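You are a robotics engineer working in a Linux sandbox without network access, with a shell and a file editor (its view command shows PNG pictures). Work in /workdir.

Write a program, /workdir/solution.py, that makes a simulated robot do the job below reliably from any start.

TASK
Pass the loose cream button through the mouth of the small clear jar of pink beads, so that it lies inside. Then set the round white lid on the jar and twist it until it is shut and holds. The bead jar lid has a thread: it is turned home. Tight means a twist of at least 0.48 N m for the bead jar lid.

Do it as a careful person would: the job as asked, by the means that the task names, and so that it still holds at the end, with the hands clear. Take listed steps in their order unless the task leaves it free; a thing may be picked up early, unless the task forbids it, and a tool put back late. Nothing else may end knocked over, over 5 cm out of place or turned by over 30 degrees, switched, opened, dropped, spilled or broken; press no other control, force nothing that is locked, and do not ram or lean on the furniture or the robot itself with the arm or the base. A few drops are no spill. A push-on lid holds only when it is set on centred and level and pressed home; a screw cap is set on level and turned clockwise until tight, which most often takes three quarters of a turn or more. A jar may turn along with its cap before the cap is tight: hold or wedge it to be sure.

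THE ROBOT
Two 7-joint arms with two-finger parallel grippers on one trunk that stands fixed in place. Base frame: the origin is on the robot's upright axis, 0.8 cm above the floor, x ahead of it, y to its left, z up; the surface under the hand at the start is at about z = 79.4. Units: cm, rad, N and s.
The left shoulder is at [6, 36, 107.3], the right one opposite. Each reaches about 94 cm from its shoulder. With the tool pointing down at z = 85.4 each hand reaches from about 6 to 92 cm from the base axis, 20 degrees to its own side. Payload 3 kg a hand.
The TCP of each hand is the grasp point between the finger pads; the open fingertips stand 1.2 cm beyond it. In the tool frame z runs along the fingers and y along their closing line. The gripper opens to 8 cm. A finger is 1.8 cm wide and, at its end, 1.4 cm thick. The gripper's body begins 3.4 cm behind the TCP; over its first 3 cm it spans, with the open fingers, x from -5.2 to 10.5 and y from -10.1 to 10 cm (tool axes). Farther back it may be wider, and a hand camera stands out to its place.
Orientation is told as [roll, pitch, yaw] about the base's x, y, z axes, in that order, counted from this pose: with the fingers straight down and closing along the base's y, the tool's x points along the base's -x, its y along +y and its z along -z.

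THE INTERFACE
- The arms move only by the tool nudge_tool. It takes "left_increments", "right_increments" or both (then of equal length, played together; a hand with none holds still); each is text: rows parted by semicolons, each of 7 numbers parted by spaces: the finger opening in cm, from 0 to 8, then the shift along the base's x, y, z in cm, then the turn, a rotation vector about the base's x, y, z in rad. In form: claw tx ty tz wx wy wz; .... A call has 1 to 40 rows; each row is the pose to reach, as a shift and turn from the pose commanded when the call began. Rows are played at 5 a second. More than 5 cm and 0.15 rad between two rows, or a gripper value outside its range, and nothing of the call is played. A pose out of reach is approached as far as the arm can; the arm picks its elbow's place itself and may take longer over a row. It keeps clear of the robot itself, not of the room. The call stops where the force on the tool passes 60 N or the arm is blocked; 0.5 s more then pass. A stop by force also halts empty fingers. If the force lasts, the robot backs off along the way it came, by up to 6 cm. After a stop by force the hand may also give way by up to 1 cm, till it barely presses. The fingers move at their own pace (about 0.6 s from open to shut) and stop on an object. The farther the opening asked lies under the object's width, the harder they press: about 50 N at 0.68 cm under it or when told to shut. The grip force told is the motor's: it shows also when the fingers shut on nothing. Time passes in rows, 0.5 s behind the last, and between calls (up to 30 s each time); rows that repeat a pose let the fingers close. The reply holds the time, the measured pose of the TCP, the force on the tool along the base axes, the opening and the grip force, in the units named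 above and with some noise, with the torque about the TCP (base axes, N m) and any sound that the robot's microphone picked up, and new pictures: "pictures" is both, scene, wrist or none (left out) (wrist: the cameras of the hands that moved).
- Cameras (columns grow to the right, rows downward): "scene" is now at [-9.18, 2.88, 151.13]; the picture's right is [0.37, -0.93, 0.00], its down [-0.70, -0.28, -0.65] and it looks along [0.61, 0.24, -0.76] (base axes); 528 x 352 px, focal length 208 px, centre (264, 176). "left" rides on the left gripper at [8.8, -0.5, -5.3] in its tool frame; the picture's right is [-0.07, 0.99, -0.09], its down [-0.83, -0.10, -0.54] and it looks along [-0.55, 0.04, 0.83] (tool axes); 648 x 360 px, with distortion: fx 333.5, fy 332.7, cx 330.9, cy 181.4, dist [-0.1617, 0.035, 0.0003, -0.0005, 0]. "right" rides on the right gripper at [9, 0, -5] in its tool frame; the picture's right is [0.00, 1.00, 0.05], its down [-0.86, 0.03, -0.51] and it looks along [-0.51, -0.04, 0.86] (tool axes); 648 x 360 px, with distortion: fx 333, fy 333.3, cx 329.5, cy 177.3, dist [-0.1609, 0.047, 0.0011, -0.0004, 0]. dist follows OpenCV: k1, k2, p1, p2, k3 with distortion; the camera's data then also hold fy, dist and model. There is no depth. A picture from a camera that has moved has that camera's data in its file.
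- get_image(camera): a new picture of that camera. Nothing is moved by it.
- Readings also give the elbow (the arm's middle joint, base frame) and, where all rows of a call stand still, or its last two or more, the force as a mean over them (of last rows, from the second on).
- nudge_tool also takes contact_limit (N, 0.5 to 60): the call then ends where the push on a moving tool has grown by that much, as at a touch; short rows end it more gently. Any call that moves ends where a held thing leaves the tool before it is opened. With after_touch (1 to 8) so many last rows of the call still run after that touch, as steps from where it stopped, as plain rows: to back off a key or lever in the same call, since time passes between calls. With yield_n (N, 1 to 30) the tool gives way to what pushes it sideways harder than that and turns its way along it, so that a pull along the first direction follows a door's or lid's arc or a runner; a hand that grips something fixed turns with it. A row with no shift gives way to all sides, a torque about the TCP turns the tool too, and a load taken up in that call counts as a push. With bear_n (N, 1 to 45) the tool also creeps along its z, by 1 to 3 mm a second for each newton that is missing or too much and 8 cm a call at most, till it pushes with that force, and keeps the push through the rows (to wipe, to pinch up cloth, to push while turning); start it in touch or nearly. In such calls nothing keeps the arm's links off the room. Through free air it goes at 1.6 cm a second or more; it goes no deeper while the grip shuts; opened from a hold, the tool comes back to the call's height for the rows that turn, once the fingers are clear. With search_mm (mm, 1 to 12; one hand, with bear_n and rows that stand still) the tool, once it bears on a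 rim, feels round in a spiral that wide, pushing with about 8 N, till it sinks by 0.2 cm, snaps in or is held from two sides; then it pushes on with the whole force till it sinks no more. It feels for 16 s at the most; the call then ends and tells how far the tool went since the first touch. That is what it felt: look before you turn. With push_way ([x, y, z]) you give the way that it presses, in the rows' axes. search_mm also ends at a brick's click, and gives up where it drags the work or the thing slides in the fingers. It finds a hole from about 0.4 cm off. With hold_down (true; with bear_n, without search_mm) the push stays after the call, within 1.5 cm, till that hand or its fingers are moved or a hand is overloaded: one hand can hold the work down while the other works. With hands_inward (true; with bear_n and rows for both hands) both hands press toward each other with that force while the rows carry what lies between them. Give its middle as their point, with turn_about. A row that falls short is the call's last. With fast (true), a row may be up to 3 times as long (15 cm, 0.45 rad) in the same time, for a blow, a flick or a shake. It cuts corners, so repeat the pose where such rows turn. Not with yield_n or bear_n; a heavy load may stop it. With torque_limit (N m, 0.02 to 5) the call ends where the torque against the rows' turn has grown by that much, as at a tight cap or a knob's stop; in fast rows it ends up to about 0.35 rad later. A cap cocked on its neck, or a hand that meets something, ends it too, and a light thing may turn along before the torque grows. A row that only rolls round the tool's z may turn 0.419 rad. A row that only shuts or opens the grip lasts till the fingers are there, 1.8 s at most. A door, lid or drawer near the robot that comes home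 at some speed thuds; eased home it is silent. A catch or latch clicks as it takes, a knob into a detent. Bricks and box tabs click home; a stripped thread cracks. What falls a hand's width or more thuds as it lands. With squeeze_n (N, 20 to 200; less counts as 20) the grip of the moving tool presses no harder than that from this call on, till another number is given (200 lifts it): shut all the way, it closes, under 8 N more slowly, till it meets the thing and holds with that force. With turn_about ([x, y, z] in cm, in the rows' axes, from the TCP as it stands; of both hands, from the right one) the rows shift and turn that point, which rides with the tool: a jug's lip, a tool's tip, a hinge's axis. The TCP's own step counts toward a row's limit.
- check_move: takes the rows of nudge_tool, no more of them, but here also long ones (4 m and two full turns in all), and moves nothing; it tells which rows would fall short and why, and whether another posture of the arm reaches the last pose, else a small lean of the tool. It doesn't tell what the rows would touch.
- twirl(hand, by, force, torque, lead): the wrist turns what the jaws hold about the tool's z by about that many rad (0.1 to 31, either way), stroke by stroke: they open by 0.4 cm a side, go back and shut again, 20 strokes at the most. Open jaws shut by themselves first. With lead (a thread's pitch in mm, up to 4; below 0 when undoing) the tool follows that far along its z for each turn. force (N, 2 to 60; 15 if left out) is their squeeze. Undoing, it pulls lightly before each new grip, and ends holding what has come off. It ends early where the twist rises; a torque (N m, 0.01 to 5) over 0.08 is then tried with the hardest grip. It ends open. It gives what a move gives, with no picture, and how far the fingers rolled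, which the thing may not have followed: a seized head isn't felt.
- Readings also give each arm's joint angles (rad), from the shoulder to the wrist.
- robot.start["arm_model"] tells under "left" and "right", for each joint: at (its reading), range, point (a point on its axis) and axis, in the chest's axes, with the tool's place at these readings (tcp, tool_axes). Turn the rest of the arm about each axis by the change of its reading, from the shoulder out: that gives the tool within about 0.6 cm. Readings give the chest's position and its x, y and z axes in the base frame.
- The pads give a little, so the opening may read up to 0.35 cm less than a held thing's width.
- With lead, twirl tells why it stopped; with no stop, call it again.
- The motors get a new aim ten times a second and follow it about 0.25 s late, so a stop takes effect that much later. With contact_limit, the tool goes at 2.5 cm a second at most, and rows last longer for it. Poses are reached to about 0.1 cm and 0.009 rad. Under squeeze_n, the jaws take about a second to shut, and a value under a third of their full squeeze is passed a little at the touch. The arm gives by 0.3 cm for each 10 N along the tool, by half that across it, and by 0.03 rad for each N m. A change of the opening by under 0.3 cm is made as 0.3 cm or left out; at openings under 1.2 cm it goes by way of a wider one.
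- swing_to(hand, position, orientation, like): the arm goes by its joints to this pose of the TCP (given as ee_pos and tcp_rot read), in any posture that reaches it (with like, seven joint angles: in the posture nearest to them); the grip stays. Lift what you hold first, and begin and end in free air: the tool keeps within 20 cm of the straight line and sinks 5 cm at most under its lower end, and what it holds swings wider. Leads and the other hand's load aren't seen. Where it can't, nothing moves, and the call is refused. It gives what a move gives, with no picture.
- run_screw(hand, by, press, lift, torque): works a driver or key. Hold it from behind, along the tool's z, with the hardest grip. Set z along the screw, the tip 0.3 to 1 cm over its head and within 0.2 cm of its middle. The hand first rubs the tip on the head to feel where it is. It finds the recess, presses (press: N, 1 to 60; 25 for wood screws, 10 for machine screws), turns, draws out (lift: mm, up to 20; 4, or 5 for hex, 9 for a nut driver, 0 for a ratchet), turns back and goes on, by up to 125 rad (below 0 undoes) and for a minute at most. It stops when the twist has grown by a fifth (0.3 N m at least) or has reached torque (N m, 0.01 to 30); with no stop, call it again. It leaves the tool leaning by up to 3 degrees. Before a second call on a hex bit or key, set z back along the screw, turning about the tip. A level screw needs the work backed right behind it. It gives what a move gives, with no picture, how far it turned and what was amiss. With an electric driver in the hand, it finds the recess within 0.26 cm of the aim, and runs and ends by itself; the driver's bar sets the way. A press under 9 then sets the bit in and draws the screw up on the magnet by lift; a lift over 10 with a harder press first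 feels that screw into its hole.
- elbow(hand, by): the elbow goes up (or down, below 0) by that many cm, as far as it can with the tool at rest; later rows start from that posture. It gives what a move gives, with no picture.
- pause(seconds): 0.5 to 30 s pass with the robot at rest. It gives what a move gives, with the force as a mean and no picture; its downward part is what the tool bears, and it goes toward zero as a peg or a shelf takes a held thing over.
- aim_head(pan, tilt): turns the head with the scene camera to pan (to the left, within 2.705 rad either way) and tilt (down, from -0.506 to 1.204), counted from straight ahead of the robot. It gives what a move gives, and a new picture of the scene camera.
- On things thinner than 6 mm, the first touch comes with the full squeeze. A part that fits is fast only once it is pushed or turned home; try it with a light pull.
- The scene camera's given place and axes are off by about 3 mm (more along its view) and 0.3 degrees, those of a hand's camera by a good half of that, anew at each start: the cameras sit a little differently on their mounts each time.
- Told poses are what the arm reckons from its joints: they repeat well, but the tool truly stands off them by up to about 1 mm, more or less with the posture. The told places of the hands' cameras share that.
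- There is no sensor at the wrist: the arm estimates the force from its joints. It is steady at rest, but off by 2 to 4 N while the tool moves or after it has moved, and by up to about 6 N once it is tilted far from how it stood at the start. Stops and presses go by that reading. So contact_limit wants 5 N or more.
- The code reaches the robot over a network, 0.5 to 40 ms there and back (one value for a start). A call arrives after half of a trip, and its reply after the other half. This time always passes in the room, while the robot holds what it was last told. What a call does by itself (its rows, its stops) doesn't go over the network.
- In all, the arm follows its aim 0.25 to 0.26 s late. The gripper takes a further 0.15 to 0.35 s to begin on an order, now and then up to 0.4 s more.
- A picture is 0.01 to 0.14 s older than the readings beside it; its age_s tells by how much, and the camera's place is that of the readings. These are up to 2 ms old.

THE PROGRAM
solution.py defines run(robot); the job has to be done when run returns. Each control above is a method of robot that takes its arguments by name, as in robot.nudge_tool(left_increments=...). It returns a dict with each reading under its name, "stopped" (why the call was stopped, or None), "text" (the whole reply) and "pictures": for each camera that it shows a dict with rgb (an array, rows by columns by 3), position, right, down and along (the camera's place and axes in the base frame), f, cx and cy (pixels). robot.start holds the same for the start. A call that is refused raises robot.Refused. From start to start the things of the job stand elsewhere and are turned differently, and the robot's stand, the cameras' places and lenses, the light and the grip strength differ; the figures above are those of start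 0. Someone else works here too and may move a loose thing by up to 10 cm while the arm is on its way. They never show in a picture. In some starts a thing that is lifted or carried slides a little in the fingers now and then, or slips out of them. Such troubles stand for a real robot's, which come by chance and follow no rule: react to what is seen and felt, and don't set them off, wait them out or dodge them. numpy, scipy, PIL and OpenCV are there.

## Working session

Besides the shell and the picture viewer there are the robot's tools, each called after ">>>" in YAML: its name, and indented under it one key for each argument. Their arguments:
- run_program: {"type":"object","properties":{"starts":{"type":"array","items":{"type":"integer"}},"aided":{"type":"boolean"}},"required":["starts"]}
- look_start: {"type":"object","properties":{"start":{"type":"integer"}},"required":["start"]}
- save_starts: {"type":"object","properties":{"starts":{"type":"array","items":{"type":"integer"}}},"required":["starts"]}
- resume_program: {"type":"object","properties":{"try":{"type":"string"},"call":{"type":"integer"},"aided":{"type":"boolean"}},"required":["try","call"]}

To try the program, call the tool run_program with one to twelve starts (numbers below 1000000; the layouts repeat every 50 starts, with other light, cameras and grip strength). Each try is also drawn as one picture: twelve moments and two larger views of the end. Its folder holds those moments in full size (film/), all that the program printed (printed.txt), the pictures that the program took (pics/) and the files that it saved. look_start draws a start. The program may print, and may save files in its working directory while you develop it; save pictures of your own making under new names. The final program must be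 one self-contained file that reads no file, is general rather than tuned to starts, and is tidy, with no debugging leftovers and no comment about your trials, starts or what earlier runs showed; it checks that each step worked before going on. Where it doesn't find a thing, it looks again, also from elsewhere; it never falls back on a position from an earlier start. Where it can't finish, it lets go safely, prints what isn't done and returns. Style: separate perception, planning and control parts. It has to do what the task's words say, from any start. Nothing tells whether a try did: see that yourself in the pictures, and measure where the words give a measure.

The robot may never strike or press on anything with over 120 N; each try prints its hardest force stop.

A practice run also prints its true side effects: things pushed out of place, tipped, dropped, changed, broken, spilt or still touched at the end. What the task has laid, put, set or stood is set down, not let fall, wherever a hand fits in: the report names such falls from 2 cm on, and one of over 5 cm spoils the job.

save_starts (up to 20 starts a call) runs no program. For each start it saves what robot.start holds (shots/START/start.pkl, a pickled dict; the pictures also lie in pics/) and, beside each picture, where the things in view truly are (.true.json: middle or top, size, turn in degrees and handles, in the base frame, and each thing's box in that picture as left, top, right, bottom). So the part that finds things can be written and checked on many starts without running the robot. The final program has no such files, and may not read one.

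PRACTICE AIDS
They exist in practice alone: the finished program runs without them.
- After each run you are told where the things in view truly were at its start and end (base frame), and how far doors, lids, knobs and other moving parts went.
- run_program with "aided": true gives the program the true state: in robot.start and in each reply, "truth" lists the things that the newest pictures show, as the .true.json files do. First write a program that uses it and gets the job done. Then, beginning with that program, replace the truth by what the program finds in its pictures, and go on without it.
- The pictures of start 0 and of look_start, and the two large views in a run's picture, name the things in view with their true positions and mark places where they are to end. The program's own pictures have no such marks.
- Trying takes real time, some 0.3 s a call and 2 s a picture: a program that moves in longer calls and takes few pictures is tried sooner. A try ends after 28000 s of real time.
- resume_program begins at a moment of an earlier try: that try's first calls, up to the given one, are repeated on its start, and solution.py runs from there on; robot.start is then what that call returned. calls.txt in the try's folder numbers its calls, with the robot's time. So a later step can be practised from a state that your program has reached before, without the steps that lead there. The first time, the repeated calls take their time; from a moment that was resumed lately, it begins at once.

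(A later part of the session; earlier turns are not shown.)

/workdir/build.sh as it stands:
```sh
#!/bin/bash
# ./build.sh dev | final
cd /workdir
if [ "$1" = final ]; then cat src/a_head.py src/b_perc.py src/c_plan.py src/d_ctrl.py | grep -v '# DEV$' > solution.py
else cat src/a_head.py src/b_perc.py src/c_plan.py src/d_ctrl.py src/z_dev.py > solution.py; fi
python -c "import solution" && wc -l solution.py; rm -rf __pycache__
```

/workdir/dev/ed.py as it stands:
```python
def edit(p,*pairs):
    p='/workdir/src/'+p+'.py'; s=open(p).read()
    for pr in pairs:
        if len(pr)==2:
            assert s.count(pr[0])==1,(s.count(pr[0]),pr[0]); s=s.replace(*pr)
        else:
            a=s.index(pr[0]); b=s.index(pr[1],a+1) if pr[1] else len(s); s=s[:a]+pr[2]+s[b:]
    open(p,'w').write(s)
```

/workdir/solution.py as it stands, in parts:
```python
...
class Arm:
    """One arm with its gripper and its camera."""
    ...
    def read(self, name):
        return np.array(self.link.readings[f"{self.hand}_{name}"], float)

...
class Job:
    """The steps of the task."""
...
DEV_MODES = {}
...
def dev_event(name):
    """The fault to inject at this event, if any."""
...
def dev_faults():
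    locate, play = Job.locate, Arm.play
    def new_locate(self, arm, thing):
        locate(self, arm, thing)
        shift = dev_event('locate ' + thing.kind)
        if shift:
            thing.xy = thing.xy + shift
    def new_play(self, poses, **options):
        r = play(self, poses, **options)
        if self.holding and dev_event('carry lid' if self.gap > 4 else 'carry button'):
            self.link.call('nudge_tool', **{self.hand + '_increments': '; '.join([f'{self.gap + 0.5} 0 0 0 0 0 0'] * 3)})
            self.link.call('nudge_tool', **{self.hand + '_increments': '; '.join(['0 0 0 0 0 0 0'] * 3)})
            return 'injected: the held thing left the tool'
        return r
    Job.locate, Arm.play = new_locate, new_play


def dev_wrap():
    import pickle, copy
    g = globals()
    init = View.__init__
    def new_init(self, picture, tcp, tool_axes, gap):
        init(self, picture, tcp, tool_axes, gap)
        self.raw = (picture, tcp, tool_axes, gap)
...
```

```bash
cd /workdir; grep -v "check:\|mouth" runs/056_start46/dev.txt | cut -c1-260 | head -80
```

```text
   candidate jar [64.48 -5.87] 0.23 False
   candidate lid [ 58.03 -24.28] 2.27 False
   candidate button [62.9 23.5] 1.5 False
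   survey 79.55 [('button', array([62.9, 23.5])), ('lid', array([ 58.03, -24.28])), ('jar', array([64.48, -5.87])), ('glass', array([59. , 29.8]))]
   locate jar err [ 0.18 -0.19] dia 5.3 [5.4, 5.4, 6.9] z 79.55 86.23 [79.5, 86.4] [0. 0.]
   locate button err [-0.02 -0.16] dia 2.2 [2.3, 2.2, 0.4] z 79.55 79.88 [79.5, 79.9] [ 0.   -0.22]
   grasp left -2.0 -0.81 0.8
   in place button [-0.17 -0.16]
   !! 173.7 ['heard: thud', 'stopped in row 10 (left hand): the held thing left the tool; the commanded pose is now the measured one']
Setback in putting the button into the jar: stopped in row 10 (left hand): the held thing left the tool; the commanded pose is now the measured one
   locate jar err [-0.08  0.15] dia 5.3 [5.4, 5.4, 6.9] z 79.53 86.21 [79.5, 86.4] [0. 0.]
   button area 0.0
   locate jar err [ 0.02 -0.06] dia 5.3 [5.4, 5.4, 6.9] z 79.53 86.21 [79.5, 86.4] [ 0.   -0.22]
   locate button err [-0.04 -0.06] dia 2.19 [2.3, 2.2, 0.4] z 79.53 79.87 [79.5, 79.9] [ 0.   -0.22]
   grasp left 1.05 -0.42 0.0
   in place button [-0.05 -0.25]
   locate jar err [-0.   -0.07] dia 5.3 [5.4, 5.4, 6.9] z 79.53 86.21 [79.5, 86.4] [ 0.   -0.22]
   in place jar [0.51 0.24]
   rim jar err [-0.   -0.07] dia 5.3 [5.4, 5.4, 6.9] z 79.53 86.21 [79.5, 86.4] 79.52786684808031
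   locate jar err [-0.01 -0.07] dia 5.3 [5.4, 5.4, 6.9] z 79.53 86.21 [79.5, 86.4] [ 0.   -0.22]
   button area 0.99
   ok: putting the button into the jar 252.9
   locate lid err [-0.03 -0.08] dia 5.46 [5.5, 5.5, 1.3] z 79.53 80.75 [79.5, 80.7] [-0.19 -0.06]
   hollow 0.01
   locate jar err [0.02 0.05] dia 5.46 [5.4, 5.4, 6.9] z 79.53 86.41 [79.5, 86.4] [-0.19 -0.06]
   grasp right 1.99 0.3 0.0
   in place lid [-0.24 -0.09]
   in place jar [-0.33 -0.15]
   touch [0. 0.] [ 0.06  0.   -0.66] [-1.3 -0.2  0.7]
   shift lid ['0.125', '0.074', '0.067'] [-0.15  0.58 -0.  ]
   !! clings
   shift lid ['0.104', '0.014', '0.107'] [-0.15  0.58 -0.  ]
   lid below rim 0.66 0.24
   ok: setting the lid on the jar 329.8
   locate lid err [ 0.02 -0.05] dia 5.43 [5.5, 5.5, 1.3] z 85.78 87.04 [85.8, 87.0] [-0.19 -0.06]
   stroke [ 0.02 -0.03 -0.14] [ 1.   0.4 12.8]
   shift lid ['0.084', '0.014', '0.098'] [ 0.09  0.58 -0.  ]
   stroke [-0.06  0.01 -0.12] [ 0.2 -0.5 14.5]
   shift lid ['0.092', '0.013', '0.089'] [0.09 0.6  0.  ]
   lid below rim 0.9 0.333
   ok: turning the lid home 391.9
   locate lid err [-0.02 -0.05] dia 5.41 [5.5, 5.5, 1.3] z 85.53 86.79 [85.5, 86.8] [-0.19 -0.06]
   plan 1.91 right [-1.72  1.22  0.45 83.51 -1.72 -0.87  0.33 87.01]
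   in place lid [-0.05  0.19]
-0.00/-0.12 -0.02/-0.31 -0.03/-0.24 -0.01/-0.20 -0.01/-0.24 -0.00/-0.08 -0.00/-0.25 0.02/-0.22 0.07/-0.34 0.08/-0.40 0.10/-0.09 0.14/-0.39 5.32 5.35 55.1 [ 0.6 -0.5 -3.5]
0.13/0.12 0.12/0.35 0.16/0.19 0.24/0.43 0.29/0.26 0.27/0.49 0.33/0.36 0.34/0.13 0.37/0.69 0.38/0.67 0.41/0.61 0.42/0.57 0.42/0.39 0.43/0.34 0.46/0.37 0.46/0.29 0.48/0.66 5.32 5.35 55.2 [ 1.1  0.2 -1.7]
0.30/0.84 0.29/0.68 0.27/0.55 0.26/0.30 0.70/0.90 0.75/1.10 5.32 5.35 54.8 [ 3.4 -0.2 -1.3]
   shift lid ['0.112', '0.004', '0.067'] [ 0.6  -0.09  0.  ]
   in place lid [0.05 0.08]
The lid is tightened with 0.75 N m.
   ok: tightening the lid 509.3
   ok: taking the hands away 518.9
The job is done.
```

```bash
cd /workdir && ./build.sh dev
```

```text
1702 solution.py
```

>>> run_program:
  starts: [96,97,98,146,147,148,95,197]
  aided: true

```text
start 96: the program ran to its end; ended at 320 s after 232 calls; force stops 0; side effects: none; picture: runs/057_start96/film.png
truly, at the start (base frame, cm): button middle [64.4, 15.6, 79.7], turned -126.0 degrees; bead jar top [64.3, -5.7, 79.9], turned -113.0 degrees; bead jar middle [64.3, -5.7, 82.9], turned -113.0 degrees; tumbler middle [58.9, 30.2, 84.7], turned -63.0 degrees; bead jar lid middle [58.4, -24.1, 80.1], turned -84.0 degrees; stamp positioner lid middle [74.0, -49.2, 80.7], turned to -0.0 degrees (shut 0.0, open 174.0); round greeting stamp middle [74.6, -47.6, 80.3], turned 85.0 degrees; stamp positioner middle [74.9, -49.2, 80.1], turned -95.0 degrees; garden stamp case middle [83.5, 38.0, 80.1], turned -93.0 degrees
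truly, at the end (base frame, cm): button middle [65.0, -6.1, 82.9], turned -76.0 degrees; bead jar top [64.7, -5.5, 79.9], turned -113.0 degrees; bead jar middle [64.7, -5.5, 82.9], turned -113.0 degrees
truly, parts that move: stamp positioner lid turns from 0 (shut) to 174 (open) degrees: -0 at the start, -0 to -0 on the way, -0 at the end; red ink pad lid turns from 0 (shut) to 118 (open) degrees: -0 at the start, -0 to -0 on the way, -0 at the end; month stamp case spine turns from 0 (shut) to 90 (open) degrees: -0 at the start, -0 to -0 on the way, -0 at the end; tea stamp case lid turns from 0 (shut) to 90 (open) degrees: -0 at the start, -0 to -0 on the way, -0 at the end; tea stamp case sleeve turns from 0 (shut) to 5 (open) degrees: -0 at the start, -0 to -0 on the way, -0 at the end; month stamp case lid turns from 0 (shut) to 90 (open) degrees: -0 at the start, -0 to -0 on the way, -0 at the end; garden stamp case spine turns from 0 (shut) to 90 (open) degrees: 90 at the start, 90 to 90 on the way, 90 at the end; garden stamp case sleeve turns from 0 (shut) to 5 (open) degrees: -0 at the start, -0 to -0 on the way, -0 at the end
The lid is tightened with 0.77 N m.
The job is done.

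start 97: the program ran to its end; ended at 357 s after 283 calls; force stops 0; side effects: none; picture: runs/057_start97/film.png
truly, at the start (base frame, cm): button middle [54.5, 21.7, 71.6], turned -102.0 degrees; bead jar top [61.6, 25.9, 71.8], turned -103.0 degrees; bead jar middle [61.6, 25.9, 74.6], turned -103.0 degrees; tumbler middle [58.8, 6.3, 76.0], turned 113.0 degrees; bead jar lid middle [56.4, -10.0, 72.0], turned -111.0 degrees; garden stamp case middle [79.6, 45.2, 72.0], turned -86.0 degrees; garden stamp case spine middle [79.1, 52.4, 71.7], turned to 90.0 degrees (shut 0.0, open 90.0)
truly, at the end (base frame, cm): button middle [61.0, 25.5, 74.4], turned 7.0 degrees; bead jar top [61.7, 25.9, 71.8], turned -106.0 degrees; bead jar middle [61.7, 25.9, 74.6], turned -106.0 degrees
truly, parts that move: garden stamp case spine turns from 0 (shut) to 90 (open) degrees: 90 at the start, 90 to 90 on the way, 90 at the end; tea stamp case spine turns from 0 (shut) to 90 (open) degrees: -0 at the start, -0 to -0 on the way, -0 at the end; tea stamp case sleeve turns from 0 (shut) to 5 (open) degrees: -0 at the start, -0 to -0 on the way, -0 at the end; tea stamp case lid turns from 0 (shut) to 90 (open) degrees: -0 at the start, -0 to -0 on the way, -0 at the end; garden stamp case sleeve turns from 0 (shut) to 5 (open) degrees: -0 at the start, -0 to -0 on the way, -0 at the end; garden stamp case lid turns from 0 (shut) to 90 (open) degrees: 90 at the start, 90 to 90 on the way, 90 at the end; month stamp case spine turns from 0 (shut) to 90 (open) degrees: -0 at the start, -0 to -0 on the way, -0 at the end; stamp positioner lid turns from 0 (shut) to 174 (open) degrees: -0 at the start, -0 to -0 on the way, -0 at the end
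Setback in putting the button into the jar: the button does not show where the hand expects it
The lid is tightened with 0.76 N m.
The job is done.

start 98: the program ran to its end; ended at 378 s after 279 calls; force stops 0; side effects: none; picture: runs/057_start98/film.png
truly, at the start (base frame, cm): button middle [41.3, 23.8, 82.4], turned -21.0 degrees; bead jar top [48.4, 5.7, 82.6], turned 2.0 degrees; bead jar middle [48.4, 5.7, 85.7], turned 2.0 degrees; bead jar lid middle [51.7, -15.0, 82.8], turned -56.0 degrees; round greeting stamp middle [79.8, -37.1, 83.0], turned 95.0 degrees; stamp positioner lid middle [79.5, -38.7, 83.4], turned to -0.0 degrees (shut 0.0, open 174.0)
truly, at the end (base frame, cm): button middle [48.9, 6.1, 85.5], turned 51.0 degrees; bead jar top [48.4, 5.8, 82.6], turned -14.0 degrees; bead jar middle [48.4, 5.8, 85.7], turned -14.0 degrees
truly, parts that move: stamp positioner lid turns from 0 (shut) to 174 (open) degrees: -0 at the start, -0 to -0 on the way, -0 at the end; red ink pad lid turns from 0 (shut) to 118 (open) degrees: -0 at the start, -0 to -0 on the way, -0 at the end; blue ink pad lid turns from 0 (shut) to 118 (open) degrees: -0 at the start, -0 to -0 on the way, -0 at the end; tea stamp case lid turns from 0 (shut) to 90 (open) degrees: -0 at the start, -0 to -0 on the way, -0 at the end; tea stamp case sleeve turns from 0 (shut) to 5 (open) degrees: -0 at the start, -0 to -0 on the way, -0 at the end; month stamp case spine turns from 0 (shut) to 90 (open) degrees: -0 at the start, -0 to -0 on the way, -0 at the end; tea stamp case spine turns from 0 (shut) to 90 (open) degrees: -0 at the start, -0 to -0 on the way, -0 at the end; garden stamp case spine turns from 0 (shut) to 90 (open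) degrees: 90 at the start, 90 to 90 on the way, 90 at the end
Setback in putting the button into the jar: the button does not show where the hand expects it
The lid is tightened with 0.80 N m.
The job is done.

start 146: the program ran to its end; ended at 565 s after 427 calls; force stops 0; side effects: none; picture: runs/057_start146/film.png
truly, at the start (base frame, cm): button middle [64.4, 15.6, 79.7], turned -126.0 degrees; bead jar top [64.3, -5.7, 79.9], turned -113.0 degrees; bead jar middle [64.3, -5.7, 82.9], turned -113.0 degrees; bead jar lid middle [58.3, -24.2, 80.1], turned -84.0 degrees; tumbler middle [58.9, 30.2, 84.7], turned -63.0 degrees; round greeting stamp middle [74.5, -47.7, 80.3], turned 85.0 degrees; stamp positioner lid middle [74.0, -49.2, 80.7], turned to -0.0 degrees (shut 0.0, open 174.0); stamp positioner middle [74.8, -49.3, 80.1], turned -95.0 degrees
truly, at the end (base frame, cm): button middle [64.8, -6.2, 82.9], turned -11.0 degrees; bead jar top [64.5, -5.6, 79.9], turned -129.0 degrees; bead jar middle [64.5, -5.6, 82.9], turned -129.0 degrees
truly, parts that move: stamp positioner lid turns from 0 (shut) to 174 (open) degrees: -0 at the start, -0 to -0 on the way, -0 at the end; red ink pad lid turns from 0 (shut) to 118 (open) degrees: -0 at the start, -0 to -0 on the way, -0 at the end; month stamp case spine turns from 0 (shut) to 90 (open) degrees: -0 at the start, -0 to -0 on the way, -0 at the end; tea stamp case lid turns from 0 (shut) to 90 (open) degrees: -0 at the start, -0 to -0 on the way, -0 at the end; tea stamp case sleeve turns from 0 (shut) to 5 (open) degrees: -0 at the start, -0 to -0 on the way, -0 at the end; month stamp case lid turns from 0 (shut) to 90 (open) degrees: -0 at the start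, -0 to -0 on the way, -0 at the end; tea stamp case spine turns from 0 (shut) to 90 (open) degrees: -0 at the start, -0 to -0 on the way, -0 at the end; garden stamp case spine turns from 0 (shut) to 90 (open) degrees: 90 at the start, 90 to 90 on the way, 90 at the end
   !! 86.5 ['stopped in row 4 (left hand): the held thing left the tool; the commanded pose is now the measured one']
Setback in putting the button into the jar: stopped in row 4 (left hand): the held thing left the tool; the commanded pose is now the measured one
Setback in putting the button into the jar: the button does not show where the hand expects it
   !! 190.0 ['stopped in row 7 (left hand): the held thing left the tool; the commanded pose is now the measured one']
Setback in putting the button into the jar: stopped in row 7 (left hand): the held thing left the tool; the commanded pose is now the measured one
   !! 254.0 ['heard: thud', 'stopped in row 20 (left hand): the held thing left the tool; the commanded pose is now the measured one']
Setback in putting the button into the jar: stopped in row 20 (left hand): the held thing left the tool; the commanded pose is now the measured one
   !! clings
The lid is tightened with 0.79 N m.
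The job is done.

start 147: the program ran to its end; ended at 371 s after 298 calls; force stops 0; side effects: none; picture: runs/057_start147/film.png
truly, at the start (base frame, cm): button middle [54.5, 21.7, 71.6], turned -102.0 degrees; bead jar top [61.6, 25.9, 71.8], turned -103.0 degrees; bead jar middle [61.6, 25.9, 74.6], turned -103.0 degrees; tumbler middle [58.8, 6.3, 76.0], turned 113.0 degrees; bead jar lid middle [56.4, -10.0, 72.0], turned -111.0 degrees; garden stamp case middle [79.6, 45.2, 72.0], turned -86.0 degrees
truly, at the end (base frame, cm): bead jar top [61.9, 26.1, 71.8], turned -120.0 degrees; bead jar middle [61.9, 26.1, 74.6], turned -120.0 degrees
truly, parts that move: garden stamp case spine turns from 0 (shut) to 90 (open) degrees: 90 at the start, 90 to 90 on the way, 90 at the end; tea stamp case spine turns from 0 (shut) to 90 (open) degrees: -0 at the start, -0 to -0 on the way, -0 at the end; tea stamp case sleeve turns from 0 (shut) to 5 (open) degrees: -0 at the start, -0 to -0 on the way, -0 at the end; tea stamp case lid turns from 0 (shut) to 90 (open) degrees: -0 at the start, -0 to -0 on the way, -0 at the end; garden stamp case sleeve turns from 0 (shut) to 5 (open) degrees: -0 at the start, -0 to -0 on the way, -0 at the end; garden stamp case lid turns from 0 (shut) to 90 (open) degrees: 90 at the start, 90 to 90 on the way, 90 at the end; month stamp case spine turns from 0 (shut) to 90 (open) degrees: -0 at the start, -0 to -0 on the way, -0 at the end; stamp positioner lid turns from 0 (shut) to 174 (open) degrees: -0 at the start, -0 to -0 on the way, -0 at the end
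Setback in putting the button into the jar: the button does not show where the hand expects it
The lid is tightened with 0.88 N m.
The job is done.

start 148: the program ran to its end; ended at 416 s after 293 calls; force stops 0; side effects: none; picture: runs/057_start148/film.png
truly, at the start (base frame, cm): button middle [41.3, 23.8, 82.4], turned -21.0 degrees; bead jar top [48.4, 5.7, 82.6], turned 2.0 degrees; bead jar middle [48.4, 5.7, 85.7], turned 2.0 degrees; bead jar lid middle [51.7, -15.0, 82.8], turned -56.0 degrees; round greeting stamp middle [79.8, -37.1, 83.0], turned 95.0 degrees; stamp positioner lid middle [79.5, -38.7, 83.4], turned to -0.0 degrees (shut 0.0, open 174.0); stamp positioner middle [80.4, -38.6, 82.8], turned -85.0 degrees; month stamp case spine middle [91.7, 0.2, 83.6], turned to -0.0 degrees (shut 0.0, open 90.0); grid paper pad middle [82.5, 9.3, 82.6], turned -85.0 degrees; December stamp middle [88.1, 8.6, 83.3], turned -126.0 degrees; sailboat stamp middle [90.1, 7.3, 83.9], turned 54.0 degrees; garden stamp case middle [74.2, 50.9, 82.8], turned -84.0 degrees; craft mat middle [92.3, 8.0, 82.3], turned -85.0 degrees; season stamp sheet middle [95.9, 6.0, 84.1], turned 54.0 degrees; month stamp case middle [96.0, 6.1, 84.0], turned 54.0 degrees; month stamp sheet middle [95.8, 5.9, 83.2], turned -126.0 degrees
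truly, at the end (base frame, cm): button middle [48.7, 6.1, 85.5], turned 119.0 degrees; bead jar top [48.3, 5.7, 82.6], turned 3.0 degrees; bead jar middle [48.3, 5.7, 85.7], turned 3.0 degrees
truly, parts that move: stamp positioner lid turns from 0 (shut) to 174 (open) degrees: -0 at the start, -0 to -0 on the way, -0 at the end; month stamp case spine turns from 0 (shut) to 90 (open) degrees: -0 at the start, -0 to -0 on the way, -0 at the end; red ink pad lid turns from 0 (shut) to 118 (open) degrees: -0 at the start, -0 to -0 on the way, -0 at the end; blue ink pad lid turns from 0 (shut) to 118 (open) degrees: -0 at the start, -0 to -0 on the way, -0 at the end; tea stamp case lid turns from 0 (shut) to 90 (open) degrees: -0 at the start, -0 to -0 on the way, -0 at the end; tea stamp case sleeve turns from 0 (shut) to 5 (open) degrees: -0 at the start, -0 to -0 on the way, -0 at the end; tea stamp case spine turns from 0 (shut) to 90 (open) degrees: -0 at the start, -0 to -0 on the way, -0 at the end; garden stamp case spine turns from 0 (shut) to 90 (open) degrees: 90 at the start, 90 to 90 on the way, 90 at the end
   !! 91.1 ['heard: thud', 'stopped in row 20 (left hand): the held thing left the tool; the commanded pose is now the measured one']
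Setback in putting the button into the jar: stopped in row 20 (left hand): the held thing left the tool; the commanded pose is now the measured one
   !! 192.3 ['stopped in row 7 (right hand): the held thing left the tool; the commanded pose is now the measured one']
Setback in setting the lid on the jar: stopped in row 7 (right hand): the held thing left the tool; the commanded pose is now the measured one
The lid is tightened with 0.78 N m.
The job is done.

start 95: the program ran to its end; ended at 323 s after 232 calls; force stops 0; side effects: none; picture: runs/057_start95/film.png
truly, at the start (base frame, cm): button middle [47.8, 13.8, 80.4], turned 17.0 degrees; bead jar top [48.4, -9.9, 80.7], turned -22.0 degrees; bead jar middle [48.4, -9.9, 83.7], turned -22.0 degrees; tumbler middle [56.0, 30.7, 85.3], turned -70.0 degrees; bead jar lid middle [55.7, -1.7, 80.9], turned -32.0 degrees; stamp positioner lid middle [83.9, -32.9, 81.4], turned to -0.0 degrees (shut 0.0, open 174.0); round greeting stamp middle [84.1, -31.3, 81.0], turned 96.0 degrees; stamp positioner middle [84.7, -32.9, 80.8], turned -84.0 degrees; grid paper pad middle [86.0, 14.6, 80.7], turned -84.0 degrees
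truly, at the end (base frame, cm): button middle [49.0, -9.9, 83.7], turned 101.0 degrees; bead jar top [48.5, -9.3, 80.7], turned -23.0 degrees; bead jar middle [48.5, -9.3, 83.7], turned -23.0 degrees; tumbler middle [56.0, 30.7, 85.3], turned -70.0 degrees
truly, parts that move: stamp positioner lid turns from 0 (shut) to 174 (open) degrees: -0 at the start, -0 to -0 on the way, -0 at the end; red ink pad lid turns from 0 (shut) to 118 (open) degrees: -0 at the start, -0 to -0 on the way, -0 at the end; month stamp case spine turns from 0 (shut) to 90 (open) degrees: -0 at the start, -0 to -0 on the way, -0 at the end
   !! clings
The lid is tightened with 0.76 N m.
The job is done.

start 197: the program ran to its end; ended at 447 s after 375 calls; force stops 0; side effects: none; picture: runs/057_start197/film.png
truly, at the start (base frame, cm): button middle [54.5, 21.7, 71.6], turned -102.0 degrees; bead jar top [61.6, 25.9, 71.8], turned -103.0 degrees; bead jar middle [61.6, 25.9, 74.6], turned -103.0 degrees; bead jar lid middle [56.4, -10.0, 72.0], turned -111.0 degrees; tumbler middle [58.8, 6.3, 76.0], turned 113.0 degrees
truly, at the end (base frame, cm): button middle [61.3, 25.3, 74.3], turned 155.0 degrees; bead jar top [61.8, 25.9, 71.8], turned -112.0 degrees; bead jar middle [61.8, 25.9, 74.6], turned -112.0 degrees
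truly, parts that move: garden stamp case spine turns from 0 (shut) to 90 (open) degrees: 90 at the start, 90 to 90 on the way, 90 at the end; tea stamp case spine turns from 0 (shut) to 90 (open) degrees: -0 at the start, -0 to -0 on the way, -0 at the end; tea stamp case sleeve turns from 0 (shut) to 5 (open) degrees: -0 at the start, -0 to -0 on the way, -0 at the end; tea stamp case lid turns from 0 (shut) to 90 (open) degrees: -0 at the start, -0 to -0 on the way, -0 at the end; garden stamp case sleeve turns from 0 (shut) to 5 (open) degrees: -0 at the start, -0 to -0 on the way, -0 at the end; garden stamp case lid turns from 0 (shut) to 90 (open) degrees: 90 at the start, 90 to 90 on the way, 90 at the end; month stamp case spine turns from 0 (shut) to 90 (open) degrees: -0 at the start, -0 to -0 on the way, -0 at the end; stamp positioner lid turns from 0 (shut) to 174 (open) degrees: -0 at the start, -0 to -0 on the way, -0 at the end
Setback in putting the button into the jar: the button does not show where the hand expects it
   !! 118.5 ['heard: thud', 'stopped in row 17 (left hand): the held thing left the tool; the commanded pose is now the measured one']
Setback in putting the button into the jar: stopped in row 17 (left hand): the held thing left the tool; the commanded pose is now the measured one
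   !! 167.5 ['heard: thud', 'stopped in row 16 (left hand): the held thing left the tool; the commanded pose is now the measured one']
Setback in putting the button into the jar: stopped in row 16 (left hand): the held thing left the tool; the commanded pose is now the measured one
The lid is tightened with 0.78 N m.
The job is done.
```

```bash
cd /workdir; cp -r src src_bak_057; tail -3 runs/057_start147/log.txt | grep -o "\[\[.*\]\]"; grep -h "button area" runs/057_start147/dev.txt
python - <<'E'
exec(open('/workdir/dev/ed.py').read())
edit('z_dev',("""    Job.locate, Arm.play = new_locate, new_play
""","""    Job.locate, Arm.play = new_locate, new_play
    hand_over = Job.hand_over
    def new_hand_over(self, thing, take):
        if dev_event('relay ' + thing.kind):
            for arm in self.arms:
                arm.dead_ends = 1
        hand_over(self, thing, take)
    Job.hand_over = new_hand_over
"""))
E
./build.sh dev; cat >> solution.py <<'E'
DEV_MODES.update({None:{('relay button',1):1,('relay lid',1):1,('flip',1):1}})
E
```

```text
[[61.9, 26.1, 77.4], [61.3, 25.3, 74.5], [61.9, 26.1, 74.6]]
[[61.9, 26.1, 77.4], [61.3, 25.3, 74.5], [61.9, 26.1, 74.6]]
[[61.9, 26.1, 77.4], [61.3, 25.3, 74.5], [61.9, 26.1, 74.6]]
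   button area 0.38
1709 solution.py
```

>>> run_program:
  starts: [247,246,91,90,89]
  aided: true

```text
start 247: the program ran to its end; ended at 518 s after 386 calls; force stops 0; side effects: none; picture: runs/058_start247/film.png
truly, at the start (base frame, cm): button middle [54.5, 21.7, 71.6], turned -102.0 degrees; bead jar top [61.6, 25.9, 71.8], turned -103.0 degrees; bead jar middle [61.6, 25.9, 74.6], turned -103.0 degrees; bead jar lid middle [56.4, -10.0, 72.0], turned -111.0 degrees; tumbler middle [58.8, 6.3, 76.0], turned 113.0 degrees; round greeting stamp middle [81.4, -32.8, 72.1], turned 93.0 degrees; stamp positioner lid middle [81.1, -34.2, 72.5], turned to -0.0 degrees (shut 0.0, open 174.0); stamp positioner middle [81.8, -34.2, 72.0], turned -87.0 degrees; garden stamp case middle [79.6, 45.2, 72.0], turned -86.0 degrees
truly, at the end (base frame, cm): bead jar top [61.8, 26.0, 71.8], turned -108.0 degrees; bead jar middle [61.8, 26.0, 74.6], turned -108.0 degrees
truly, parts that move: stamp positioner lid turns from 0 (shut) to 174 (open) degrees: -0 at the start, -0 to -0 on the way, -0 at the end; garden stamp case spine turns from 0 (shut) to 90 (open) degrees: 90 at the start, 90 to 90 on the way, 90 at the end; tea stamp case spine turns from 0 (shut) to 90 (open) degrees: -0 at the start, -0 to -0 on the way, -0 at the end; tea stamp case sleeve turns from 0 (shut) to 5 (open) degrees: -0 at the start, -0 to -0 on the way, -0 at the end; tea stamp case lid turns from 0 (shut) to 90 (open) degrees: -0 at the start, -0 to -0 on the way, -0 at the end; garden stamp case sleeve turns from 0 (shut) to 5 (open) degrees: -0 at the start, -0 to -0 on the way, -0 at the end; garden stamp case lid turns from 0 (shut) to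 90 (open) degrees: 90 at the start, 90 to 90 on the way, 90 at the end; month stamp case spine turns from 0 (shut) to 90 (open) degrees: -0 at the start, -0 to -0 on the way, -0 at the end
   !! inject relay button 1
   !! aside button Pose(position=array([53.53, 16.54, 72.77]), yaw=-0.2360490367519683, lean=0.0)
   !! inject relay lid 1
   !! aside lid Pose(position=array([ 53.59, -11.5 ,  72.96]), yaw=-0.6321502806789534, lean=0.002)
   !! inject flip 1
Setback in setting the lid on the jar: the left hand finds no free spot for the lid
Setback in setting the lid on the jar: the right hand cannot look down on the jar
   !! aside lid Pose(position=array([ 53.53, -11.46,  72.91]), yaw=-1.232150280678953, lean=-0.005)
   !! clings
The lid is tightened with 0.77 N m.
The job is done.

start 246: the program ran to its end; ended at 716 s after 489 calls; force stops 0; side effects: none; picture: runs/058_start246/film.png
truly, at the start (base frame, cm): button middle [64.4, 15.6, 79.7], turned -126.0 degrees; bead jar top [64.3, -5.7, 79.9], turned -113.0 degrees; bead jar middle [64.3, -5.7, 82.9], turned -113.0 degrees; bead jar lid middle [58.4, -24.1, 80.1], turned -84.0 degrees; tumbler middle [58.9, 30.2, 84.7], turned -63.0 degrees; round greeting stamp middle [74.6, -47.6, 80.3], turned 85.0 degrees; stamp positioner lid middle [74.0, -49.2, 80.7], turned to -0.0 degrees (shut 0.0, open 174.0); stamp positioner middle [74.9, -49.2, 80.1], turned -95.0 degrees; garden stamp case middle [83.5, 38.0, 80.1], turned -93.0 degrees
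truly, at the end (base frame, cm): button middle [64.5, -5.7, 83.0], turned -60.0 degrees; bead jar top [64.2, -5.5, 79.9], turned -118.0 degrees; bead jar middle [64.2, -5.5, 82.9], turned -118.0 degrees
truly, parts that move: stamp positioner lid turns from 0 (shut) to 174 (open) degrees: -0 at the start, -0 to -0 on the way, -0 at the end; red ink pad lid turns from 0 (shut) to 118 (open) degrees: -0 at the start, -0 to -0 on the way, -0 at the end; tea stamp case spine turns from 0 (shut) to 90 (open) degrees: -0 at the start, -0 to -0 on the way, -0 at the end; tea stamp case sleeve turns from 0 (shut) to 5 (open) degrees: -0 at the start, -0 to -0 on the way, -0 at the end; tea stamp case lid turns from 0 (shut) to 90 (open) degrees: -0 at the start, -0 to -0 on the way, -0 at the end; garden stamp case spine turns from 0 (shut) to 90 (open) degrees: 90 at the start, 90 to 90 on the way, 90 at the end; garden stamp case sleeve turns from 0 (shut) to 5 (open) degrees: -0 at the start, -0 to -0 on the way, -0 at the end; garden stamp case lid turns from 0 (shut) to 90 (open) degrees: 90 at the start, 90 to 90 on the way, 90 at the end
   !! inject relay button 1
Setback in putting the button into the jar: the button does not show where the hand expects it
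   !! aside button Pose(position=array([58.04,  7.18, 80.85]), yaw=-0.35322229988861253, lean=0.0)
   !! inject relay lid 1
   !! aside lid Pose(position=array([58.06,  7.19, 80.97]), yaw=0.31573856331667627, lean=-0.002)
   !! inject flip 1
   !! aside lid Pose(position=array([ 62.05, -28.8 ,  81.08]), yaw=0.9507027412452834, lean=0.0)
   !! turn over [ 62.05 -28.82] -1.27 [-0.53, 1.04, -0.63, 0.91]
Setback in setting the lid on the jar: the lid is not between the fingers (they are 0.00 cm apart)
   !! turn over [ 62.73 -30.42] -1.57 [-0.53, 1.04, -0.63, 0.91]
Setback in setting the lid on the jar: the lid is not between the fingers (they are 0.00 cm apart)
   !! turn over [ 62.29 -27.08] -1.57 [-0.53, 1.04, -0.63, 0.91]
Setback in setting the lid on the jar: the lid is not between the fingers (they are 0.00 cm apart)
   !! turn over [ 63.28 -24.02] -1.27 [-0.53, 1.04, -0.63, 0.91]
   !! clings
The lid is tightened with 0.94 N m.
The job is done.

start 91: the program ran to its end; ended at 714 s after 503 calls; force stops 0; side effects: none; picture: runs/058_start91/film.png
truly, at the start (base frame, cm): button middle [50.4, 9.3, 77.4], turned -147.0 degrees; bead jar top [38.5, 1.0, 77.6], turned 41.0 degrees; bead jar middle [38.5, 1.0, 80.6], turned 41.0 degrees; tumbler middle [51.6, 28.7, 81.8], turned -52.0 degrees; bead jar lid middle [45.6, -17.3, 77.8], turned -59.0 degrees; garden stamp case middle [76.1, 35.0, 77.8], turned -92.0 degrees; garden stamp case spine middle [76.3, 42.8, 77.5], turned to 90.0 degrees (shut 0.0, open 90.0); grid paper pad middle [78.5, -5.6, 77.6], turned -93.0 degrees; garden stamp case sleeve middle [76.6, 50.6, 77.4], turned to -0.0 degrees (shut 0.0, open 5.0); garden stamp case lid middle [76.6, 51.1, 77.7], turned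 to 90.0 degrees (shut 0.0, open 90.0); month stamp case spine middle [85.9, -15.5, 78.6], turned to -0.0 degrees (shut 0.0, open 90.0); tea stamp case spine middle [87.7, 15.5, 78.6], turned to -0.0 degrees (shut 0.0, open 90.0); sailboat stamp middle [85.4, -8.6, 78.9], turned 46.0 degrees; round greeting stamp middle [69.7, -49.3, 77.9], turned 87.0 degrees
truly, at the end (base frame, cm): button middle [38.7, 1.1, 80.3], turned 3.0 degrees; bead jar top [38.3, 0.7, 77.6], turned 18.0 degrees; bead jar middle [38.3, 0.7, 80.6], turned 18.0 degrees
truly, parts that move: garden stamp case spine turns from 0 (shut) to 90 (open) degrees: 90 at the start, 90 to 90 on the way, 90 at the end; garden stamp case sleeve turns from 0 (shut) to 5 (open) degrees: -0 at the start, -0 to -0 on the way, -0 at the end; garden stamp case lid turns from 0 (shut) to 90 (open) degrees: 90 at the start, 90 to 90 on the way, 90 at the end; month stamp case spine turns from 0 (shut) to 90 (open) degrees: -0 at the start, -0 to -0 on the way, -0 at the end; tea stamp case spine turns from 0 (shut) to 90 (open) degrees: -0 at the start, -0 to -0 on the way, -0 at the end; stamp positioner lid turns from 0 (shut) to 174 (open) degrees: -0 at the start, -0 to -0 on the way, -0 at the end; red ink pad lid turns from 0 (shut) to 118 (open) degrees: -0 at the start, -0 to -0 on the way, -0 at the end; tea stamp case sleeve turns from 0 (shut) to 5 (open) degrees: -0 at the start, -0 to -0 on the way, -0 at the end
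   !! inject relay button 1
   !! aside button Pose(position=array([44.61, 13.84, 78.55]), yaw=-0.6686376929210133, lean=-0.003)
   !! 78.6 ['heard: thud', 'stopped in row 9 (left hand): the held thing left the tool; the commanded pose is now the measured one']
Setback in putting the button into the jar: stopped in row 9 (left hand): the held thing left the tool; the commanded pose is now the measured one
   !! aside button Pose(position=array([44.6 , 13.84, 78.56]), yaw=-0.9686376929210131, lean=0.003)
   !! 165.4 ['stopped in row 9 (left hand): the held thing left the tool; the commanded pose is now the measured one']
Setback in putting the button into the jar: stopped in row 9 (left hand): the held thing left the tool; the commanded pose is now the measured one
   !! inject relay lid 1
   !! aside lid Pose(position=array([ 40.63, -14.13,  78.76]), yaw=0.48627978843951114, lean=-0.006)
   !! inject flip 1
   !! aside lid Pose(position=array([ 44.62, -18.13,  78.76]), yaw=0.6561786424410019, lean=-0.002)
   !! turn over [ 44.58 -18.18] -1.87 [-0.55, 1.02, -0.65, 0.91]
Setback in setting the lid on the jar: the lid still lies on its back
   !! turn over [ 44.65 -18.14] -1.57 [-0.55, 1.02, -0.65, 0.91]
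The lid is tightened with 0.76 N m.
The job is done.

start 90: the program ran to its end; ended at 542 s after 399 calls; force stops 0; side effects: none; picture: runs/058_start90/film.png
truly, at the start (base frame, cm): button middle [52.5, 30.6, 81.1], turned -62.0 degrees; bead jar top [67.3, 14.6, 81.3], turned 108.0 degrees; bead jar middle [67.3, 14.6, 84.4], turned 108.0 degrees; tumbler middle [57.4, -2.7, 85.7], turned 103.0 degrees; bead jar lid middle [53.7, -12.3, 81.6], turned -88.0 degrees; garden stamp case middle [82.2, 45.2, 81.5], turned -88.0 degrees; garden stamp case spine middle [81.9, 53.3, 81.3], turned to 90.0 degrees (shut 0.0, open 90.0)
truly, at the end (base frame, cm): button middle [68.0, 15.5, 84.3], turned -170.0 degrees; bead jar top [67.6, 14.9, 81.3], turned 97.0 degrees; bead jar middle [67.6, 14.9, 84.4], turned 97.0 degrees
truly, parts that move: garden stamp case spine turns from 0 (shut) to 90 (open) degrees: 90 at the start, 90 to 90 on the way, 90 at the end; red ink pad lid turns from 0 (shut) to 118 (open) degrees: -0 at the start, -0 to -0 on the way, -0 at the end; stamp positioner lid turns from 0 (shut) to 174 (open) degrees: -0 at the start, -0 to -0 on the way, -0 at the end; garden stamp case sleeve turns from 0 (shut) to 5 (open) degrees: -0 at the start, -0 to -0 on the way, -0 at the end; garden stamp case lid turns from 0 (shut) to 90 (open) degrees: 90 at the start, 90 to 90 on the way, 90 at the end; tea stamp case spine turns from 0 (shut) to 90 (open) degrees: -0 at the start, -0 to -0 on the way, -0 at the end; tea stamp case sleeve turns from 0 (shut) to 5 (open) degrees: -0 at the start, -0 to -0 on the way, -0 at the end; tea stamp case lid turns from 0 (shut) to 90 (open) degrees: -0 at the start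, -0 to -0 on the way, -0 at the end
   !! inject relay button 1
   !! aside button Pose(position=array([53.81, 15.02, 82.28]), yaw=-0.2615042005982501, lean=0.005)
   !! inject relay lid 1
   !! aside lid Pose(position=array([53.76, 15.04, 82.47]), yaw=0.6384957994017494, lean=0.002)
   !! clings
   !! inject flip 1
   !! aside lid Pose(position=array([57.73, 35.06, 82.56]), yaw=-0.4664867845275991, lean=0.003)
   !! clings
   !! turn over [57.76 34.75] 1.27 [-0.53, 1.04, -0.63, 0.91]
   !! 311.8 ['stopped in row 11 (left hand): the held thing left the tool; the commanded pose is now the measured one']
Setback in setting the lid on the jar: stopped in row 11 (left hand): the held thing left the tool; the commanded pose is now the measured one
   !! clings
The lid is tightened with 0.88 N m.
The job is done.

start 89: the program ran to its end; ended at 662 s after 459 calls; force stops 0; side effects: none; picture: runs/058_start89/film.png
truly, at the start (base frame, cm): button middle [57.5, 2.4, 82.0], turned -97.0 degrees; bead jar top [48.0, 21.9, 82.2], turned 132.0 degrees; bead jar middle [48.0, 21.9, 85.3], turned 132.0 degrees; tumbler middle [51.3, 40.2, 86.4], turned -36.0 degrees; bead jar lid middle [56.2, -10.8, 82.4], turned -111.0 degrees; round greeting stamp middle [77.8, -40.0, 82.6], turned 96.0 degrees; stamp positioner lid middle [77.5, -41.7, 83.0], turned to -0.0 degrees (shut 0.0, open 174.0); garden stamp case middle [70.8, 48.0, 82.4], turned -83.0 degrees; stamp positioner middle [78.4, -41.6, 82.4], turned -84.0 degrees; grid paper pad middle [79.8, 6.5, 82.2], turned -84.0 degrees; month stamp case spine middle [89.1, -2.5, 83.2], turned to -0.0 degrees (shut 0.0, open 90.0); tea stamp case spine middle [85.9, 29.7, 83.2], turned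 to -0.0 degrees (shut 0.0, open 90.0); tea stamp case sleeve middle [86.6, 22.6, 84.0], turned to -0.0 degrees (shut 0.0, open 5.0)
truly, at the end (base frame, cm): bead jar top [47.8, 21.8, 82.2], turned 109.0 degrees; bead jar middle [47.8, 21.8, 85.3], turned 109.0 degrees; tumbler middle [51.3, 40.2, 86.4], turned -36.0 degrees; bead jar lid middle [47.8, 21.8, 88.6], turned -35.0 degrees
truly, parts that move: stamp positioner lid turns from 0 (shut) to 174 (open) degrees: -0 at the start, -0 to -0 on the way, -0 at the end; month stamp case spine turns from 0 (shut) to 90 (open) degrees: -0 at the start, -0 to -0 on the way, -0 at the end; tea stamp case spine turns from 0 (shut) to 90 (open) degrees: -0 at the start, -0 to -0 on the way, -0 at the end; tea stamp case sleeve turns from 0 (shut) to 5 (open) degrees: -0 at the start, -0 to -0 on the way, -0 at the end; red ink pad lid turns from 0 (shut) to 118 (open) degrees: -0 at the start, -0 to -0 on the way, -0 at the end; garden stamp case spine turns from 0 (shut) to 90 (open) degrees: 90 at the start, 90 to 90 on the way, 90 at the end; tea stamp case lid turns from 0 (shut) to 90 (open) degrees: -0 at the start, -0 to -0 on the way, -0 at the end; month stamp case lid turns from 0 (shut) to 90 (open) degrees: -0 at the start, -0 to -0 on the way, -0 at the end
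   !! inject relay button 1
Setback in putting the button into the jar: the button does not show where the hand expects it
   !! aside button Pose(position=array([49.74,  4.33, 83.26]), yaw=-0.47450975282342234, lean=0.002)
   !! inject relay lid 1
   !! aside lid Pose(position=array([49.78,  0.3 , 83.59]), yaw=-0.8318817762591098, lean=-0.009)
   !! 198.6 ['stopped in row 8 (left hand): the held thing left the tool; the commanded pose is now the measured one']
Setback in setting the lid on the jar: stopped in row 8 (left hand): the held thing left the tool; the commanded pose is now the measured one
   !! aside lid Pose(position=array([49.76,  0.33, 83.55]), yaw=-0.8318817762591098, lean=-0.003)
   !! inject flip 1
   !! aside lid Pose(position=array([ 53.79, -11.7 ,  83.6 ]), yaw=-0.6323340406121553, lean=0.004)
   !! turn over [ 53.84 -11.8 ] 1.57 [-0.52, 1.05, -0.63, 0.91]
Setback in setting the lid on the jar: the lid still lies on its back
   !! turn over [ 53.81 -12.02] 1.57 [-0.52, 1.05, -0.63, 0.91]
The lid is tightened with 0.79 N m.
The job is done.
```

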